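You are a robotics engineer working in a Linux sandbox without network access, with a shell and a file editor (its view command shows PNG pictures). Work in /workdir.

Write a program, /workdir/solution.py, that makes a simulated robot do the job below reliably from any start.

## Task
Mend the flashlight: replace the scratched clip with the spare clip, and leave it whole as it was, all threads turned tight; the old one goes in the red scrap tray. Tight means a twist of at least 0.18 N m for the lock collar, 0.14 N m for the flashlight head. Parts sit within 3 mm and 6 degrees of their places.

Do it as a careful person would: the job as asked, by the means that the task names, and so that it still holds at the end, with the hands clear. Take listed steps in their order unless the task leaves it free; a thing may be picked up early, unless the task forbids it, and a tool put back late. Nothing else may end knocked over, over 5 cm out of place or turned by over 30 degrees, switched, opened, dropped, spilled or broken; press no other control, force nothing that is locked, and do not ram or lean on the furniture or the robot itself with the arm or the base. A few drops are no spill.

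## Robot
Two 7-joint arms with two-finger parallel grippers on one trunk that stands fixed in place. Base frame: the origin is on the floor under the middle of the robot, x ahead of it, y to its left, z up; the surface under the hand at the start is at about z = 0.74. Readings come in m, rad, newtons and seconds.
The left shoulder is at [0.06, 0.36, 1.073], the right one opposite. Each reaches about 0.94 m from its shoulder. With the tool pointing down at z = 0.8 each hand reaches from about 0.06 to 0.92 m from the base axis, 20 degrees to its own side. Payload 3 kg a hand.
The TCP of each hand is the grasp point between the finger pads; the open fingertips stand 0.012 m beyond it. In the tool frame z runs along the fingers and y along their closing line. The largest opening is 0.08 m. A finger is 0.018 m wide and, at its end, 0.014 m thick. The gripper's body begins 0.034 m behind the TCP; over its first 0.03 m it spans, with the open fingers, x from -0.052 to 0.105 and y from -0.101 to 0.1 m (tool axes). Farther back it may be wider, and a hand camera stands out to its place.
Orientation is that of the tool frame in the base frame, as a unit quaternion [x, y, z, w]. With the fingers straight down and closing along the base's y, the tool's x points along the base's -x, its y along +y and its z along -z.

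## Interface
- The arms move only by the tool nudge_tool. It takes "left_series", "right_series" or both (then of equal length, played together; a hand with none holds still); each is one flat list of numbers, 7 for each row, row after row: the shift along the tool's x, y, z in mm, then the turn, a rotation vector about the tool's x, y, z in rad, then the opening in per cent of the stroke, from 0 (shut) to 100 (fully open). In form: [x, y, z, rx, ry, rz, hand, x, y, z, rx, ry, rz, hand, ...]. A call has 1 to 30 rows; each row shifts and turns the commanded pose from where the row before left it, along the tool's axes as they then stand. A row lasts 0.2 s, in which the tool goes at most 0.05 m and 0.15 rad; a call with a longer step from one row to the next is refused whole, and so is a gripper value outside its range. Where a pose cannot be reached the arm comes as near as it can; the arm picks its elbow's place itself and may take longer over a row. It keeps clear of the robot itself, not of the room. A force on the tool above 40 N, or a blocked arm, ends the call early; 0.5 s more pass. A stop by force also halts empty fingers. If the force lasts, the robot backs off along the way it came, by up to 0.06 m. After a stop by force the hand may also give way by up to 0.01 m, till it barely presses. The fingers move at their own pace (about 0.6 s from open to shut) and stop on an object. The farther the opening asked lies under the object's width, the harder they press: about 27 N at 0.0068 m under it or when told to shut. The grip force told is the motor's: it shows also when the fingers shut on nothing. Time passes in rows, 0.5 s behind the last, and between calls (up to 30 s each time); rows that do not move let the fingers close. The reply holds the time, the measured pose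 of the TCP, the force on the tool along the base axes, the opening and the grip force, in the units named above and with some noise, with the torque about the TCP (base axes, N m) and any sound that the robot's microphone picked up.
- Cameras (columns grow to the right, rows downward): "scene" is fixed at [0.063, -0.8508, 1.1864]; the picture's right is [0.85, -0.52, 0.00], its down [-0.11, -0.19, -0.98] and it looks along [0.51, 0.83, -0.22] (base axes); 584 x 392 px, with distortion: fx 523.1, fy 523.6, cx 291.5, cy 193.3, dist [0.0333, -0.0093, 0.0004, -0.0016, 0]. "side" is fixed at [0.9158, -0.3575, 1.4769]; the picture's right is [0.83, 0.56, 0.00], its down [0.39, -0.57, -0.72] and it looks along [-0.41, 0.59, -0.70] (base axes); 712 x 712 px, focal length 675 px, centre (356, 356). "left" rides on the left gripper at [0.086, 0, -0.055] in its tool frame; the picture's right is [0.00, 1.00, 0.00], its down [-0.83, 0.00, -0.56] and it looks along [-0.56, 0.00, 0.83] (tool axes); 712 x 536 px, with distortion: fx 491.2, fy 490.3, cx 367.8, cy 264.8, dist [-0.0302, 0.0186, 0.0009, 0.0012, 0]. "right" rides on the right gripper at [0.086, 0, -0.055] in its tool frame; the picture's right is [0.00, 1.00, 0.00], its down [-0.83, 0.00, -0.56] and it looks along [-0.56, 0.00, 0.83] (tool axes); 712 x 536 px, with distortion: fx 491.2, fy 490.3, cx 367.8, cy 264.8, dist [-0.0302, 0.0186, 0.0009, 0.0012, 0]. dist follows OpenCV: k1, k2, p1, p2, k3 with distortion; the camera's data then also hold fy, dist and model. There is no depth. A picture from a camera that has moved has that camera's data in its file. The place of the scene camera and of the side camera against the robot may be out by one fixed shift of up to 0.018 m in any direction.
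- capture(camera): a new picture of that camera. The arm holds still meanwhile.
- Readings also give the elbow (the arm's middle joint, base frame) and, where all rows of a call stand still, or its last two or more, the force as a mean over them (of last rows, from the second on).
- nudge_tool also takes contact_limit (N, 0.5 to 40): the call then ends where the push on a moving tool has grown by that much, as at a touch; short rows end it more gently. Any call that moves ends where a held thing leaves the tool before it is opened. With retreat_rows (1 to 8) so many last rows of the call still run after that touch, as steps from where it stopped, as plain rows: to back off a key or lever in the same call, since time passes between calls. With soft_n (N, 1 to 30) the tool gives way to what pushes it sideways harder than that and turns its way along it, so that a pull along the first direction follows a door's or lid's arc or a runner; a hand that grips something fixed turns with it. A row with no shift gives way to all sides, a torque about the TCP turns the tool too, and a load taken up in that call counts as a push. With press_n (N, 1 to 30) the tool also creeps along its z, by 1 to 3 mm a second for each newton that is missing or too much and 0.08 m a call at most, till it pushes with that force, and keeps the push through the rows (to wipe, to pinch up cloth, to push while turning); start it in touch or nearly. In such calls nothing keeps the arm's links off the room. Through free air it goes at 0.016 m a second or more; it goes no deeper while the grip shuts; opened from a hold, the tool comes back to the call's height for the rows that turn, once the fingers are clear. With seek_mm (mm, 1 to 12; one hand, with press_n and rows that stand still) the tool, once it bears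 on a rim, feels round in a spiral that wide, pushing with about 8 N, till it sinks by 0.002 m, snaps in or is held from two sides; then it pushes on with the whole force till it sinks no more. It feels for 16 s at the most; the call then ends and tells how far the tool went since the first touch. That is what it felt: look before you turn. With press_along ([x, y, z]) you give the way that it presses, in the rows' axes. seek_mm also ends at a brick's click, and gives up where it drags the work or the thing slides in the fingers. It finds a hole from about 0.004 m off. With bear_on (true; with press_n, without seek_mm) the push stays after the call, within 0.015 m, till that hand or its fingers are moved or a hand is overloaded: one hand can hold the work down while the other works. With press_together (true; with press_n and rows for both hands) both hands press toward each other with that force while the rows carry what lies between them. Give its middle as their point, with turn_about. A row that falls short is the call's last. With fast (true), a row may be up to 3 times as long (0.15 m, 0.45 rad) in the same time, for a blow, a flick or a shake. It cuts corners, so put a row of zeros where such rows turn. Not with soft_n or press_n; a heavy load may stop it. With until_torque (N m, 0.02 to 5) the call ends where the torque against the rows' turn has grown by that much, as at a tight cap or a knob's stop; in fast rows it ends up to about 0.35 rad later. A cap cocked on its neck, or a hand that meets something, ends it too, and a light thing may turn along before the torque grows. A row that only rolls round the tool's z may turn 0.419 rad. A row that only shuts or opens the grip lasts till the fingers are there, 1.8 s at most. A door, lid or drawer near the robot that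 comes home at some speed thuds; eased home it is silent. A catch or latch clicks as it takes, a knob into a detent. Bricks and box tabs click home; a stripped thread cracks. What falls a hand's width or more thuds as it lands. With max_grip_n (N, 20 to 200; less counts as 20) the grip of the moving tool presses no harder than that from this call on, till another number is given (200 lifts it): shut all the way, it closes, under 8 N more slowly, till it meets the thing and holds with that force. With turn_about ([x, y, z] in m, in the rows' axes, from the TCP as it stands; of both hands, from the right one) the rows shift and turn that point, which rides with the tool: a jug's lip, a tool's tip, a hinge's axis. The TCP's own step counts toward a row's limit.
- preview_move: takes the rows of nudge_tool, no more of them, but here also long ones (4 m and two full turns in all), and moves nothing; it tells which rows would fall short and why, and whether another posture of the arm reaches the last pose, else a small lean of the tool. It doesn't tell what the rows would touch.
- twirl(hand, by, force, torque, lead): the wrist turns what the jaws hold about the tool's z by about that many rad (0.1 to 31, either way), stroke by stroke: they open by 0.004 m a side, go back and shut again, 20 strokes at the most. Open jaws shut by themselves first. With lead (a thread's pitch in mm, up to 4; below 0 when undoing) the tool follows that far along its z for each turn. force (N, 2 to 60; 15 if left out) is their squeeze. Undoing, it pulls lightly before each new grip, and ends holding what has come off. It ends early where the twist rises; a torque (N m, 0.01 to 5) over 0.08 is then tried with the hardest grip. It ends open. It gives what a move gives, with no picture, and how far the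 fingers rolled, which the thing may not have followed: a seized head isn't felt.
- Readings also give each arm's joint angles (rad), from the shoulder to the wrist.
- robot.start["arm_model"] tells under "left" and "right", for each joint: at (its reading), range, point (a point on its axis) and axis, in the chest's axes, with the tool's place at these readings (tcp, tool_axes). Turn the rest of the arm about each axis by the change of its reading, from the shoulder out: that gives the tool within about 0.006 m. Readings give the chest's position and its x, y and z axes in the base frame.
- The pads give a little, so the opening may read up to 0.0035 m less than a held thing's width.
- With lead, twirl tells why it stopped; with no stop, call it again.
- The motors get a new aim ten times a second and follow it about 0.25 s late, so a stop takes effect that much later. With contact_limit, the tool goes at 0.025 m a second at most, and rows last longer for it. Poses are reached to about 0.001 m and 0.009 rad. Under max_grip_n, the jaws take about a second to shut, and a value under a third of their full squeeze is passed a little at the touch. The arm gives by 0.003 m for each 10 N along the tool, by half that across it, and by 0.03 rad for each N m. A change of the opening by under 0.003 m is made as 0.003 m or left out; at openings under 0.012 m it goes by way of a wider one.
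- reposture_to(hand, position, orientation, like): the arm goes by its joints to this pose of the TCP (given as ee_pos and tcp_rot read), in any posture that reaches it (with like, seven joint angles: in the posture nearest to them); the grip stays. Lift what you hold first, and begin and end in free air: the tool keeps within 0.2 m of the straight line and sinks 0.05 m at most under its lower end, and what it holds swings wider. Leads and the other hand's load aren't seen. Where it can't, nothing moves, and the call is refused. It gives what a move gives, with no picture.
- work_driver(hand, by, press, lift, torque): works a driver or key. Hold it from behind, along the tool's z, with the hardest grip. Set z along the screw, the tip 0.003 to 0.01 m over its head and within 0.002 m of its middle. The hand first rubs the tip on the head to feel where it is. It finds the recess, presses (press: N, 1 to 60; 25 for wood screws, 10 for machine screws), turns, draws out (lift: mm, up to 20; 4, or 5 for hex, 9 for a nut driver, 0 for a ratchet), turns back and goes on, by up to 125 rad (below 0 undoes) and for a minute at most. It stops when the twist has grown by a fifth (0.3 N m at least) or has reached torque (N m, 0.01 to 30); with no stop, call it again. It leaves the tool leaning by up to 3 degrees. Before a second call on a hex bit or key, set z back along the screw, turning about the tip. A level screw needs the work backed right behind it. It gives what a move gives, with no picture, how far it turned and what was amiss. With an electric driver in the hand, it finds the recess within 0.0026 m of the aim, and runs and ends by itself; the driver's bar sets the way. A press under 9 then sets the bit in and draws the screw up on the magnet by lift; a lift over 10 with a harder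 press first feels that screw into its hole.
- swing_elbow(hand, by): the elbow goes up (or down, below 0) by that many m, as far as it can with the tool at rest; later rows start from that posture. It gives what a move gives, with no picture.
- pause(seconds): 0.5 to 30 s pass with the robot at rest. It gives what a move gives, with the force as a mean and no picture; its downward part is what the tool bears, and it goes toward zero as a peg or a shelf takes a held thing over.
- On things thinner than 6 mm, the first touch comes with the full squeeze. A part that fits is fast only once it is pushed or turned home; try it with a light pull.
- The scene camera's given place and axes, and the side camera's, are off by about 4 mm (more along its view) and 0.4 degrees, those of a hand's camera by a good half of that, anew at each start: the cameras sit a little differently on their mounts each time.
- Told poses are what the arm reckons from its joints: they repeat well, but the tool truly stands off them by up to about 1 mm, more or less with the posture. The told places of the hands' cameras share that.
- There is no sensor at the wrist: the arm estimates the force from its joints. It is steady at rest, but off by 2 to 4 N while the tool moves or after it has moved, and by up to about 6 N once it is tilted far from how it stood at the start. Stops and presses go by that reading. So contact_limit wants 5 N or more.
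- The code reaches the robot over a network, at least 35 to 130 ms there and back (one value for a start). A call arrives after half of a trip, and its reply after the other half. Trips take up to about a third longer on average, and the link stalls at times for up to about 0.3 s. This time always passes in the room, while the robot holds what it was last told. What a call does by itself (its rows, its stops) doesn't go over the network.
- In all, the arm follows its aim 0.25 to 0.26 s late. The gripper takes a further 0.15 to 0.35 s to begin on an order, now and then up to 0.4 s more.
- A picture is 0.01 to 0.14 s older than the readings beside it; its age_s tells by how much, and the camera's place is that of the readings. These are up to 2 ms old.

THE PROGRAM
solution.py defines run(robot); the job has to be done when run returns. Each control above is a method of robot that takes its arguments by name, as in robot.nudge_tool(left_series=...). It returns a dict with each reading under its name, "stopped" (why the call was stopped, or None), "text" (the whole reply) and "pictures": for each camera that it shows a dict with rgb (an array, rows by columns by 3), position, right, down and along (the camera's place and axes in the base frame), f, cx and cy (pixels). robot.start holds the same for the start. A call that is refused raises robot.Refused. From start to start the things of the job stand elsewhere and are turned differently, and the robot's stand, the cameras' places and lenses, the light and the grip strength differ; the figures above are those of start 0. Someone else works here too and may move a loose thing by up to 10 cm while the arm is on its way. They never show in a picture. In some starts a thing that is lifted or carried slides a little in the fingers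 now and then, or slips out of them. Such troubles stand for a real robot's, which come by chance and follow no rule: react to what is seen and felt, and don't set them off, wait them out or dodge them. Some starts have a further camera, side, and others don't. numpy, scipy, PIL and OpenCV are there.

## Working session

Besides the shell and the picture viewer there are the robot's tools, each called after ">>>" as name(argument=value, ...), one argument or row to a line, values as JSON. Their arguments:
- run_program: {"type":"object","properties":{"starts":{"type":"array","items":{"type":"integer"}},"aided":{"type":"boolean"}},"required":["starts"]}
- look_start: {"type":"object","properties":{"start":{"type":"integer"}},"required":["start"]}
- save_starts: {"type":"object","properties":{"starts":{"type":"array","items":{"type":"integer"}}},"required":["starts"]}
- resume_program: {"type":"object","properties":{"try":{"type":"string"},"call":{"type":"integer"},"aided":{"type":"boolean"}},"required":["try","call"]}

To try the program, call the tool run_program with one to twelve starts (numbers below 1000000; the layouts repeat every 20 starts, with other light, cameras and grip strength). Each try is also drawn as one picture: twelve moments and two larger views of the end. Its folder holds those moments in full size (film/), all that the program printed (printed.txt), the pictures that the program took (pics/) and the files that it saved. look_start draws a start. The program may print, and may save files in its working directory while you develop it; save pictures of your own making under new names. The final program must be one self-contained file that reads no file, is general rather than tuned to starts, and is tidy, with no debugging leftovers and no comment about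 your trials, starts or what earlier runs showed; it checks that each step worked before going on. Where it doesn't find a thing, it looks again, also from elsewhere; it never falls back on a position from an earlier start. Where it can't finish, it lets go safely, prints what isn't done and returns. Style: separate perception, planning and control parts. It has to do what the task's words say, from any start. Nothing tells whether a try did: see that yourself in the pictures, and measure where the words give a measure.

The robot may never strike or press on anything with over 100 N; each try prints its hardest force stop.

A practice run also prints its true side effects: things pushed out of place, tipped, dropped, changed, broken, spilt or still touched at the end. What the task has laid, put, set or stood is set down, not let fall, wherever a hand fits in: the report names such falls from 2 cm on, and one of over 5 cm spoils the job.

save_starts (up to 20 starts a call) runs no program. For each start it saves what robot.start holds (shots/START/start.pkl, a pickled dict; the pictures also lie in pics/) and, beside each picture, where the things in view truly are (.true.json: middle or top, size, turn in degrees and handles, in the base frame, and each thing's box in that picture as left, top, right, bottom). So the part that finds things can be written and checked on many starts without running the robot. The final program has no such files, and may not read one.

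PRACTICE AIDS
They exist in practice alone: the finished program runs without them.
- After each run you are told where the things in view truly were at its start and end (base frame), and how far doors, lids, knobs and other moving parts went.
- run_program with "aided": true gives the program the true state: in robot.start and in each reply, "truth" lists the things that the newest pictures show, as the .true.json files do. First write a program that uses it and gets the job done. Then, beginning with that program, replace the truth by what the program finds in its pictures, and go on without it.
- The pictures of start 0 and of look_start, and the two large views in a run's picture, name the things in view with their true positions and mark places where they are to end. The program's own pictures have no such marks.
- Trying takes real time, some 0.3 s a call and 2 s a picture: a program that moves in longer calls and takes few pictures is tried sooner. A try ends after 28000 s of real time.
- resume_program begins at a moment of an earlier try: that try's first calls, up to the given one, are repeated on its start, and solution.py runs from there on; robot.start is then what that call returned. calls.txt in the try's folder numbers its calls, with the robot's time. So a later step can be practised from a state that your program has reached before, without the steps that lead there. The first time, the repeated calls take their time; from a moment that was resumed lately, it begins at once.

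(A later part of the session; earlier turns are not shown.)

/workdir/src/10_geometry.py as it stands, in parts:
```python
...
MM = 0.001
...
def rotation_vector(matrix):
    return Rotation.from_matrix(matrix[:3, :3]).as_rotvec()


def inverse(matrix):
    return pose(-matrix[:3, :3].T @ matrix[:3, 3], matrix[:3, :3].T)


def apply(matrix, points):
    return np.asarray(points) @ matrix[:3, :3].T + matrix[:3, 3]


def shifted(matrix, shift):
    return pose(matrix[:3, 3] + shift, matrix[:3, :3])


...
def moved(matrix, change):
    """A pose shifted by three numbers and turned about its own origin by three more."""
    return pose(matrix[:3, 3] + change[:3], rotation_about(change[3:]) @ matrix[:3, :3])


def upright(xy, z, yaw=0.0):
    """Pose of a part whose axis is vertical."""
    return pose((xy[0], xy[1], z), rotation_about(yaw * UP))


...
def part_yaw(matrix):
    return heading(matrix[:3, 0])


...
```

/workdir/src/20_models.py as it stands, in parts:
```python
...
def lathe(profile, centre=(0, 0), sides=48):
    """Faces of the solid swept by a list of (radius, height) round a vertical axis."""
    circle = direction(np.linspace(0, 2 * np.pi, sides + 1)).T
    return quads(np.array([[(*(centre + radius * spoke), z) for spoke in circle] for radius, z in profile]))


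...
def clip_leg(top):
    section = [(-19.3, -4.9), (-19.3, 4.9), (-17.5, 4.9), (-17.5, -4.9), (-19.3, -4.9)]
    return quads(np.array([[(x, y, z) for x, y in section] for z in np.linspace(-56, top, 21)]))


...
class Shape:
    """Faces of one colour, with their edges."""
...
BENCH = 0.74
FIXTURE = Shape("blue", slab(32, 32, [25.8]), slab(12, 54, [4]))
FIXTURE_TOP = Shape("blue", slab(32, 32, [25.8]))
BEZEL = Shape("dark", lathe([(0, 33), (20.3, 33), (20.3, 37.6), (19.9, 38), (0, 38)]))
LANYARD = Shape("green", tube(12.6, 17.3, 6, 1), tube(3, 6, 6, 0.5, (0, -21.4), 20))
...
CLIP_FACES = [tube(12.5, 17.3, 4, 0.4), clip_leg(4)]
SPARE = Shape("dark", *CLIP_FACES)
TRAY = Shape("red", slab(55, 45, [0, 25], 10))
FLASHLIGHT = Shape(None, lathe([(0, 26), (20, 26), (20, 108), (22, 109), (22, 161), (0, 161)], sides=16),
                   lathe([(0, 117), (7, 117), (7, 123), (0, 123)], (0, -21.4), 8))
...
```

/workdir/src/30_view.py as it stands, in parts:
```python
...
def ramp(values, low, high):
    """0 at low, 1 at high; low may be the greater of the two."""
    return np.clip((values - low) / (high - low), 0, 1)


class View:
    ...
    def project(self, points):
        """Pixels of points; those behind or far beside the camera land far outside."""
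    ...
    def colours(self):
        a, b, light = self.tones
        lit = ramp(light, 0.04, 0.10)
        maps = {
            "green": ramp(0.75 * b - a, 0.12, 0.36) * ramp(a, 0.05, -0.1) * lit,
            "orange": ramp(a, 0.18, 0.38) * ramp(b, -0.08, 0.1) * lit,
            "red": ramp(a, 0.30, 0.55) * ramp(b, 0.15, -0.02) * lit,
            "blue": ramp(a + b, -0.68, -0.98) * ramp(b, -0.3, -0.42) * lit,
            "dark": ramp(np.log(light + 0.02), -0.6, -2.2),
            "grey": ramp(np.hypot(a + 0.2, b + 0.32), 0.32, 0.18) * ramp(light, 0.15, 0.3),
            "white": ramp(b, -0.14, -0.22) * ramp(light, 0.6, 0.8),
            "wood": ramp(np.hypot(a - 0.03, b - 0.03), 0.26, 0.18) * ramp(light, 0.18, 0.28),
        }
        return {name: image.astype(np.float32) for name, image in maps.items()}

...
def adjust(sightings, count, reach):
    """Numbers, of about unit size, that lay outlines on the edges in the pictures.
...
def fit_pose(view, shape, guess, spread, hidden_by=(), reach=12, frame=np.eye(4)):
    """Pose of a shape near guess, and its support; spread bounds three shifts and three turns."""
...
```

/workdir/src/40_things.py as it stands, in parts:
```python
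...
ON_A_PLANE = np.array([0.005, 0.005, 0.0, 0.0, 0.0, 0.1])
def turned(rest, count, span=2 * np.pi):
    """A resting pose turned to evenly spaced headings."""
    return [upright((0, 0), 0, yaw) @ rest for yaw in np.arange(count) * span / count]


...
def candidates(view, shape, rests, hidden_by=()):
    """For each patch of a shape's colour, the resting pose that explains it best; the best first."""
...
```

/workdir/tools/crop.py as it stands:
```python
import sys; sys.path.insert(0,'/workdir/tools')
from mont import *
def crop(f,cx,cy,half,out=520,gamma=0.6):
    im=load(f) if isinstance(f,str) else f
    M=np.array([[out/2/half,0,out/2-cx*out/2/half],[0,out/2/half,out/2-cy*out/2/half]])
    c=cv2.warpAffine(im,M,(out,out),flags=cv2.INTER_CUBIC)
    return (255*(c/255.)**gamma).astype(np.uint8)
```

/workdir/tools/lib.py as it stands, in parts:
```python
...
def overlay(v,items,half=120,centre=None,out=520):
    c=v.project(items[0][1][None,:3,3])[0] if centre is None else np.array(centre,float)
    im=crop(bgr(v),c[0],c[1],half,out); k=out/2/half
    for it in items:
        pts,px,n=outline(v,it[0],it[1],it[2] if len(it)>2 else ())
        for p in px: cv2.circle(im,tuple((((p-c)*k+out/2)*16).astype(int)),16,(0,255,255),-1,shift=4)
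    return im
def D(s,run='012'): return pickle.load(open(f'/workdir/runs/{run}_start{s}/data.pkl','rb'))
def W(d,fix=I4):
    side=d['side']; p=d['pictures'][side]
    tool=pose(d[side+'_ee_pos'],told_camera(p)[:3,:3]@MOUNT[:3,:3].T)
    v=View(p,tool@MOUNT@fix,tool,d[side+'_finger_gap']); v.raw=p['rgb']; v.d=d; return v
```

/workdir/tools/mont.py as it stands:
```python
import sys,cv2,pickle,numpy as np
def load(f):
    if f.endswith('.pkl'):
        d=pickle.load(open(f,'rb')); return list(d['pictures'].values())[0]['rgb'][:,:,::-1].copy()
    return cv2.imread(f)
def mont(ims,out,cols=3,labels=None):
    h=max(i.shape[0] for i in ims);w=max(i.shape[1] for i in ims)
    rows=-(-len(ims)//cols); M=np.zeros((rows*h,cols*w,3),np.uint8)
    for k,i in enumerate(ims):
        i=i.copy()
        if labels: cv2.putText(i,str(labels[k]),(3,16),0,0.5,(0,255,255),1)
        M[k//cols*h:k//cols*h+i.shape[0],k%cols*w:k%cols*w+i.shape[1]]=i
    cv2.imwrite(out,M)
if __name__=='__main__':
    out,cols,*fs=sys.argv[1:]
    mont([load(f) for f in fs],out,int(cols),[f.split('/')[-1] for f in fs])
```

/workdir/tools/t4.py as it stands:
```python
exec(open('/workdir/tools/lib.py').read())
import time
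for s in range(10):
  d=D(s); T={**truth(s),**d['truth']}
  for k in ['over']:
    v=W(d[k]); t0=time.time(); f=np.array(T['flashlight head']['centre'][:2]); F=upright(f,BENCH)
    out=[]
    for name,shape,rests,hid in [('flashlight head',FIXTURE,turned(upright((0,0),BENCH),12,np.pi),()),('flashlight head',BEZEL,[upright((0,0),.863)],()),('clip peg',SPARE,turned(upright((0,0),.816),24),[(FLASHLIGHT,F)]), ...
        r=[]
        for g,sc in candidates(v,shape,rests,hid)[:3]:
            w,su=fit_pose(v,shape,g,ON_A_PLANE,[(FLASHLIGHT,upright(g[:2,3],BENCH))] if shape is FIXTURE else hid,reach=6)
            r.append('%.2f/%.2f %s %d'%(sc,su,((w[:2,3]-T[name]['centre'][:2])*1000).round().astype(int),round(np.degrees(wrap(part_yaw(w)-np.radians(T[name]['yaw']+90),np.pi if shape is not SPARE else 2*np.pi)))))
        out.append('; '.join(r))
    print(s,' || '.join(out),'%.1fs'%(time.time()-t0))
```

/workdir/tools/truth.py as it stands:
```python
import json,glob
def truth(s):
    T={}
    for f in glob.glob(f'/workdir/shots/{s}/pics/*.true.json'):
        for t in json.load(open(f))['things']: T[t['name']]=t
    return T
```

```bash
cd /workdir; python3 - <<'E'
s=open('src/30_view.py').read()
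s=s.replace('''"white": ramp(b, -0.14, -0.22) * ramp(light, 0.6, 0.8),''','''"white": ramp(b, -0.14, -0.2) * ramp(np.abs(a + 0.16), 0.2, 0.12) * ramp(light, 0.5, 0.7),''')
s=s.replace('''"wood": ramp(np.hypot(a - 0.03, b - 0.03), 0.26, 0.18) * ramp(light, 0.18, 0.28),''','''"wood": ramp(np.hypot(a - 0.03, b - 0.03), 0.24, 0.18) * ramp(light, 0.25, 0.4),''')
s=s.replace('''            "dark":''','''            "black": ramp(light + 0.3 * np.clip(a + b, -0.55, 0.2), 0.38, 0.08),\n            "dark":''')
open('src/30_view.py','w').write(s)
s=open('src/20_models.py').read()
s=s.replace('SPARE = Shape("dark"','SPARE = Shape("black"').replace('BEZEL = Shape("dark"','BEZEL = Shape("black"')
open('src/20_models.py','w').write(s)
s=open('tools/t4.py').read()
s=s.replace("T[name]['yaw']+90","T[name]['yaw']+90*(shape is not TRAY)")
open('tools/t4.py','w').write(s)
E
python3 tools/t4.py
```

```text
0 0.56/1.00 [-2  1] 0 || 0.64/0.99 [-1  0] 1; 0.31/0.88 [  90 -272] 0; 0.28/0.77 [  26 -276] 0 || 0.47/0.94 [-2  0] -1; 0.29/0.11 [-226  256] -23; 0.29/0.19 [ 128 -219] 157 || 0.96/0.82 [-2  1] 0 0.5s
1 0.53/0.86 [-2 -3] 0 || 0.51/0.69 [-3 -3] 2; 0.33/0.83 [  90 -273] 0; 0.27/0.74 [  26 -278] 0 || 0.39/0.70 [-2 -3] -4; 0.31/0.19 [ 135 -138] 153; 0.28/0.17 [  65 -132] 136 || 0.94/0.76 [ 0 -3] 0 0.5s
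2 0.56/1.00 [-1 -2] 0 || 0.67/1.00 [-1 -2] 1; 0.30/0.79 [  91 -273] 0; 0.28/0.07 [-75 170] 0 || 0.53/0.94 [-1 -1] 0; 0.29/0.09 [-249  220] -32; 0.28/0.19 [  39 -248] 134 || 0.95/0.81 [-1 -2] 0 0.4s
3 0.56/1.00 [ 0 -2] 0 || 0.63/1.00 [ 0 -1] 1; 0.29/0.79 [  31 -280] 0; 0.27/0.81 [  94 -275] 0 || 0.47/0.75 [ 1 -2] 6; 0.29/0.18 [  72 -111] 96; 0.29/0.07 [-218  360] -69 || 0.96/1.00 [ 0 -3] 0 0.4s
4 0.55/0.96 [-1  3] 0 || 0.55/0.86 [-2  3] 1; 0.37/0.68 [  27 -272] 0; 0.29/0.83 [  90 -268] 0 || 0.43/0.78 [0 4] -4; 0.31/0.19 [  24 -170] 114; 0.29/0.09 [-264  298] -53 || 0.96/1.00 [-1  2] 0 0.6s
5 0.55/0.98 [ 4 -1] 0 || 0.59/1.00 [ 5 -1] 0; 0.25/0.10 [-60 172] 0 || 0.41/0.79 [ 5 -3] -10; 0.26/0.08 [-248  230] -71; 0.26/0.16 [  41 -245] 95 || 0.92/1.00 [ 3 -2] -1 0.4s
6 0.53/0.93 [-1  2] 0 || 0.52/0.72 [-1  2] 0; 0.31/0.25 [  35 -268] 0; 0.26/0.87 [  91 -268] 0 || 0.31/0.88 [0 2] 52; 0.30/0.20 [ 145 -208] 99; 0.29/0.11 [-144  259] -69 || 0.62/0.70 [-3  4] 0 0.4s
7 0.56/0.98 [1 1] 0 || 0.61/0.99 [1 1] 0; 0.31/0.86 [  91 -273] 0; 0.26/0.74 [  27 -277] 0 || 0.39/0.77 [0 0] -7; 0.28/0.20 [ 113 -180] 127; 0.27/0.19 [  43 -173] 112 || 0.95/0.80 [0 2] 0 0.5s
8 0.56/1.00 [-2 -4] 0 || 0.57/0.94 [-2 -3] 0; 0.33/0.78 [  91 -275] 0; 0.25/0.76 [  28 -279] 0 || 0.51/0.91 [-1 -3] 1; 0.29/0.09 [-242  322] -17; 0.28/0.21 [ 115 -153] 165 || 0.95/0.81 [-1 -3] 0 0.4s
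9 0.54/0.95 [-2  0] 0 || 0.59/0.78 [-3 -1] 1; 0.30/0.84 [  87 -270] 0; 0.28/0.79 [  24 -275] 0 || 0.44/0.92 [-4  0] 0; 0.28/0.17 [   1 -226] 157; 0.28/0.09 [-281  243] -9 || 0.94/0.77 [-2  2] 0 0.4s
```

```bash
cd /workdir; cat >> src/40_things.py <<'E'


def calibrate(views, fixture, crown, crown_pose):
    """How a hand's camera sits on its mount, from pictures of the flashlight taken all round.

    crown is the shape uppermost on the barrel. Returns the change to the mount, the poses of the
    fixture and the crown, and the support.
    """
    spread = np.r_[np.array([3, 3, 4, 5, 5, 5, 5, 5, 30, 5, 5, 0.7]), [0.2] * 3 * len(views)] * MM

    def unpack(numbers):
        values = numbers * spread
        (x, y, yaw, crown_x, crown_y, z), jitter = values[6:12], values[12:].reshape(-1, 3)
        return (moved(np.eye(4), values[:6]), moved(fixture, (x, y, z, 0, 0, yaw)),
                shifted(crown_pose, (crown_x, crown_y, z)), jitter)

    def placer(index, which):
        def place(numbers):
            change, *poses, jitter = unpack(numbers)
            camera = views[index].camera
            return camera @ inverse(camera @ change) @ shifted(poses[which], jitter[index])
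        return place

    sightings = []
    for index, view in enumerate(views):
        sightings += [(view, FIXTURE_TOP, placer(index, 0), [(FLASHLIGHT, fixture)]),
                      (view, crown, placer(index, 1), ())]
    numbers, support = adjust(sightings, len(spread), 24)
    return (*unpack(numbers)[:3], support)
E
cat > tools/t5.py <<'E'
exec(open('/workdir/tools/lib.py').read())
import time
FIXES={}
for s in range(10):
    d=D(s); T={**truth(s),**d['truth']}; f=np.array(T['flashlight head']['centre'][:2]); t0=time.time()
    v=W(d['over']); F=candidates(v,FIXTURE,turned(upright((0,0),BENCH),12,np.pi))[0][0]
    F,_=fit_pose(v,FIXTURE,F,ON_A_PLANE,[(FLASHLIGHT,F)],6)
    vs=[W(d[k]) for k in ['cal0','cal1','cal2','cal3']]
    ch,F2,B,su=calibrate(vs,F,BEZEL,upright(F[:2,3],.863)); FIXES[s]=ch
    r=[]
    for k in ['cal0','cal1','cal2','cal3','front','over']:
        w,q=fit_pose(W(d[k],ch),BEZEL,B,np.array([.003,.003,0,0,0,0])); r.append('%s%.2f'%(((w[:2,3]-B[:2,3])*1000).round(1),q))
    print(s,(ch[:3,3]*1000).round(1),(rotation_vector(ch)*1000).round(1),'F',((F2[:3,3]-(*f,.74))*1000).round(1),round(np.degrees(part_yaw(F2)),1),'B',((B[:2,3]-f)*1000).round(1),'%.2f'%su,' '.join(r),'%.1fs'%(time.time()-t0))
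pickle.dump(FIXES,open('view/fixes.pkl','wb'))
E
python3 tools/t5.py
```

```text
0 [-0.1  1.6  0.7] [-0.  -0.5 -0.3] F [-0.1  0.1 -0. ] -0.1 B [-0.2 -0.1] 0.90 [-0.1 -0.1]0.89 [ 0.1 -0. ]0.92 [-0.1  0.1]0.89 [ 0. -0.]0.94 [ 0.2 -0. ]0.92 [0.4 0.1]1.00 0.7s
1 [ 2.8  0.9 -3. ] [-4.8  1.4  0. ] F [ 0.5  0.1 -0.1] 0.0 B [ 0.3 -0.1] 0.90 [0. 0.]0.89 [ 0.  -0.1]0.94 [0.1 0.1]0.89 [-0.1 -0. ]0.94 [0.2 0.1]0.91 [0.6 0.3]0.88 0.6s
2 [ 1.5  1.  -0.2] [-0.8  1.3  0.4] F [ 0.3 -0.  -0. ] 0.2 B [ 0.1 -0.1] 0.90 [-0.  -0.2]0.89 [0.  0.2]0.95 [-0.  -0.2]0.89 [0.1 0.1]0.94 [ 0.1 -0.1]0.91 [-0.   0.6]1.00 0.6s
3 [-0.6 -0.1  0.9] [0.3 5.3 4. ] F [-0.2 -0.4  0. ] 0.2 B [-0.2 -0.3] 0.90 [0. 0.]0.88 [ 0.1 -0. ]0.94 [-0.1  0.2]0.89 [-0.  -0.2]0.93 [ 0.  -0.1]0.92 [-0.1  0. ]1.00 0.5s
4 [-2.6  0.6 -2. ] [-1.3 -0.2  0.7] F [-0.2 -0.5 -0.1] 0.3 B [-0.  -0.6] 0.91 [ 0.  -0.1]0.93 [-0. -0.]0.94 [-0.1  0. ]0.91 [0.1 0. ]0.92 [ 0.1 -0.3]0.93 [0.  0.8]0.96 0.6s
5 [ 1.  -2.5  3.6] [ 0.6  0.3 -0.7] F [0.2 0.2 0.2] 0.0 B [0.  0.2] 0.85 [-0.3 -0.2]0.89 [ 0.2 -0.1]0.94 [ 0.1 -0.1]0.88 [-0.1  0.2]0.72 [ 0.1 -0. ]0.92 [ 0.4 -0.5]0.99 0.6s
6 [-1.6 -1.  -2.7] [-4.7  0.1  0.5] F [-0.1 -0.4 -0. ] 0.3 B [-0.4 -0.5] 0.90 [ 0.  -0.1]0.89 [0.1 0. ]0.93 [-0.   0.1]0.91 [-0.2 -0.1]0.88 [ 0.3 -0. ]0.91 [0.5 1. ]0.86 0.7s
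7 [-0.7 -0.   0.5] [-0.3 -2.4 -1.1] F [ 0.2 -0.5  0. ] -0.3 B [-0.1 -0.6] 0.90 [-0.1 -0.1]0.88 [ 0.3 -0.1]0.94 [-0.1  0.1]0.89 [0.1 0. ]0.93 [-0.2 -0. ]0.91 [ 0.6 -0.1]0.94 0.6s
8 [ 1.3  0.4 -2.1] [-2.2  5.6  3.3] F [ 0.2 -0.2 -0.1] 0.1 B [ 0.  -0.3] 0.91 [-0.1 -0. ]0.89 [ 0.2 -0.1]0.94 [-0.1  0.2]0.90 [ 0. -0.]0.93 [-0. -0.]0.91 [0.  0.2]1.00 0.6s
9 [-0.4  1.  -2.2] [-3.5 -0.9 -0.3] F [ 0.1 -0.3 -0.1] -0.3 B [ 0.1 -0.4] 0.89 [-0.  -0.1]0.87 [0.2 0. ]0.93 [-0.1  0.2]0.89 [-0.1 -0.1]0.94 [ 0.1 -0.1]0.92 [ 0.3 -0.4]0.98 0.6s
```

```bash
cd /workdir
python3 - <<'E'
s=open('src/30_view.py').read()
s=s.replace('''            "grey":''','''            "pale": ramp(light - 0.8 * (a + b), 0.3, 1.3),\n            "grey":''')
open('src/30_view.py','w').write(s)
E
cat > tools/t6.py <<'E'
exec(open('/workdir/tools/lib.py').read())
FIXES=pickle.load(open('view/fixes.pkl','rb')); ims=[]
LEG=Shape('pale',clip_leg(-2))
UPPER=Shape(None,lathe([(0,109),(21.3,109),(21.3,117),(20.5,117),(20.5,161),(0,161)],sides=24))
HEAD=Shape(None,lathe([(0,123),(18,123),(18,134),(20.5,134),(20.5,161),(0,161)],sides=24))
for s in range(10):
    d=D(s); vs=[W(d[k],FIXES[s]) for k in ['cal0','cal1','cal2','cal3']]
    f=np.array(d['truth']['flashlight head']['centre'][:2]); B,_=fit_pose(vs[1],BEZEL,upright(f,.863),np.array([.003,.003,0,0,0,0])); F=upright(B[:2,3],BENCH)
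    r=[]
    for shape,z,hid in [(LANYARD,.857,HEAD),(LEG,.845,UPPER)]:
        for v in vs[:3]:
            w,q=fit_pose(v,shape,upright(B[:2,3],z,0.08),np.array([.0003,.0003,0,0,0,.2]),[(hid,F)],12); r.append('%.1f/%.2f'%(np.degrees(part_yaw(w)),q))
            if s in(1,5) and shape is LEG: ims.append(overlay(v,[(shape,w,[(hid,F)])],70,v.project(apply(w,[-.019,0,-.02])),260))
    print(s,r)
mont(ims,'view/a.png',6)
E
python3 tools/t6.py
```

```text
0 ['-0.3/0.72', '0.4/1.00', '4.6/0.00', '-1.8/0.26', '-0.1/0.84', '4.6/0.00']
1 ['0.9/0.89', '0.5/1.00', '4.6/0.00', '0.5/0.27', '0.2/0.64', '4.6/0.00']
2 ['0.7/0.77', '0.6/0.96', '4.6/0.00', '0.1/0.33', '0.5/0.93', '4.6/0.00']
3 ['0.1/0.75', '0.3/1.00', '4.6/0.00', '-0.6/0.32', '1.3/0.67', '4.6/0.00']
4 ['4.6/0.00', '0.3/0.85', '0.4/0.88', '0.9/0.35', '0.0/0.32', '4.6/0.00']
5 ['-1.0/0.67', '4.5/1.00', '4.6/0.00', '-1.8/0.35', '0.7/0.60', '4.6/0.00']
6 ['1.2/0.81', '4.6/1.00', '4.6/0.00', '-0.0/0.45', '1.1/0.55', '4.6/0.00']
7 ['-0.7/0.65', '0.0/1.00', '4.6/0.00', '-1.7/0.31', '0.4/0.82', '4.6/0.00']
8 ['-0.3/0.93', '4.6/1.00', '4.6/0.00', '-1.2/0.43', '0.8/0.64', '4.6/0.00']
9 ['-0.3/0.88', '0.1/0.96', '4.6/0.00', '-1.3/0.31', '-0.2/0.86', '4.6/0.00']
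```

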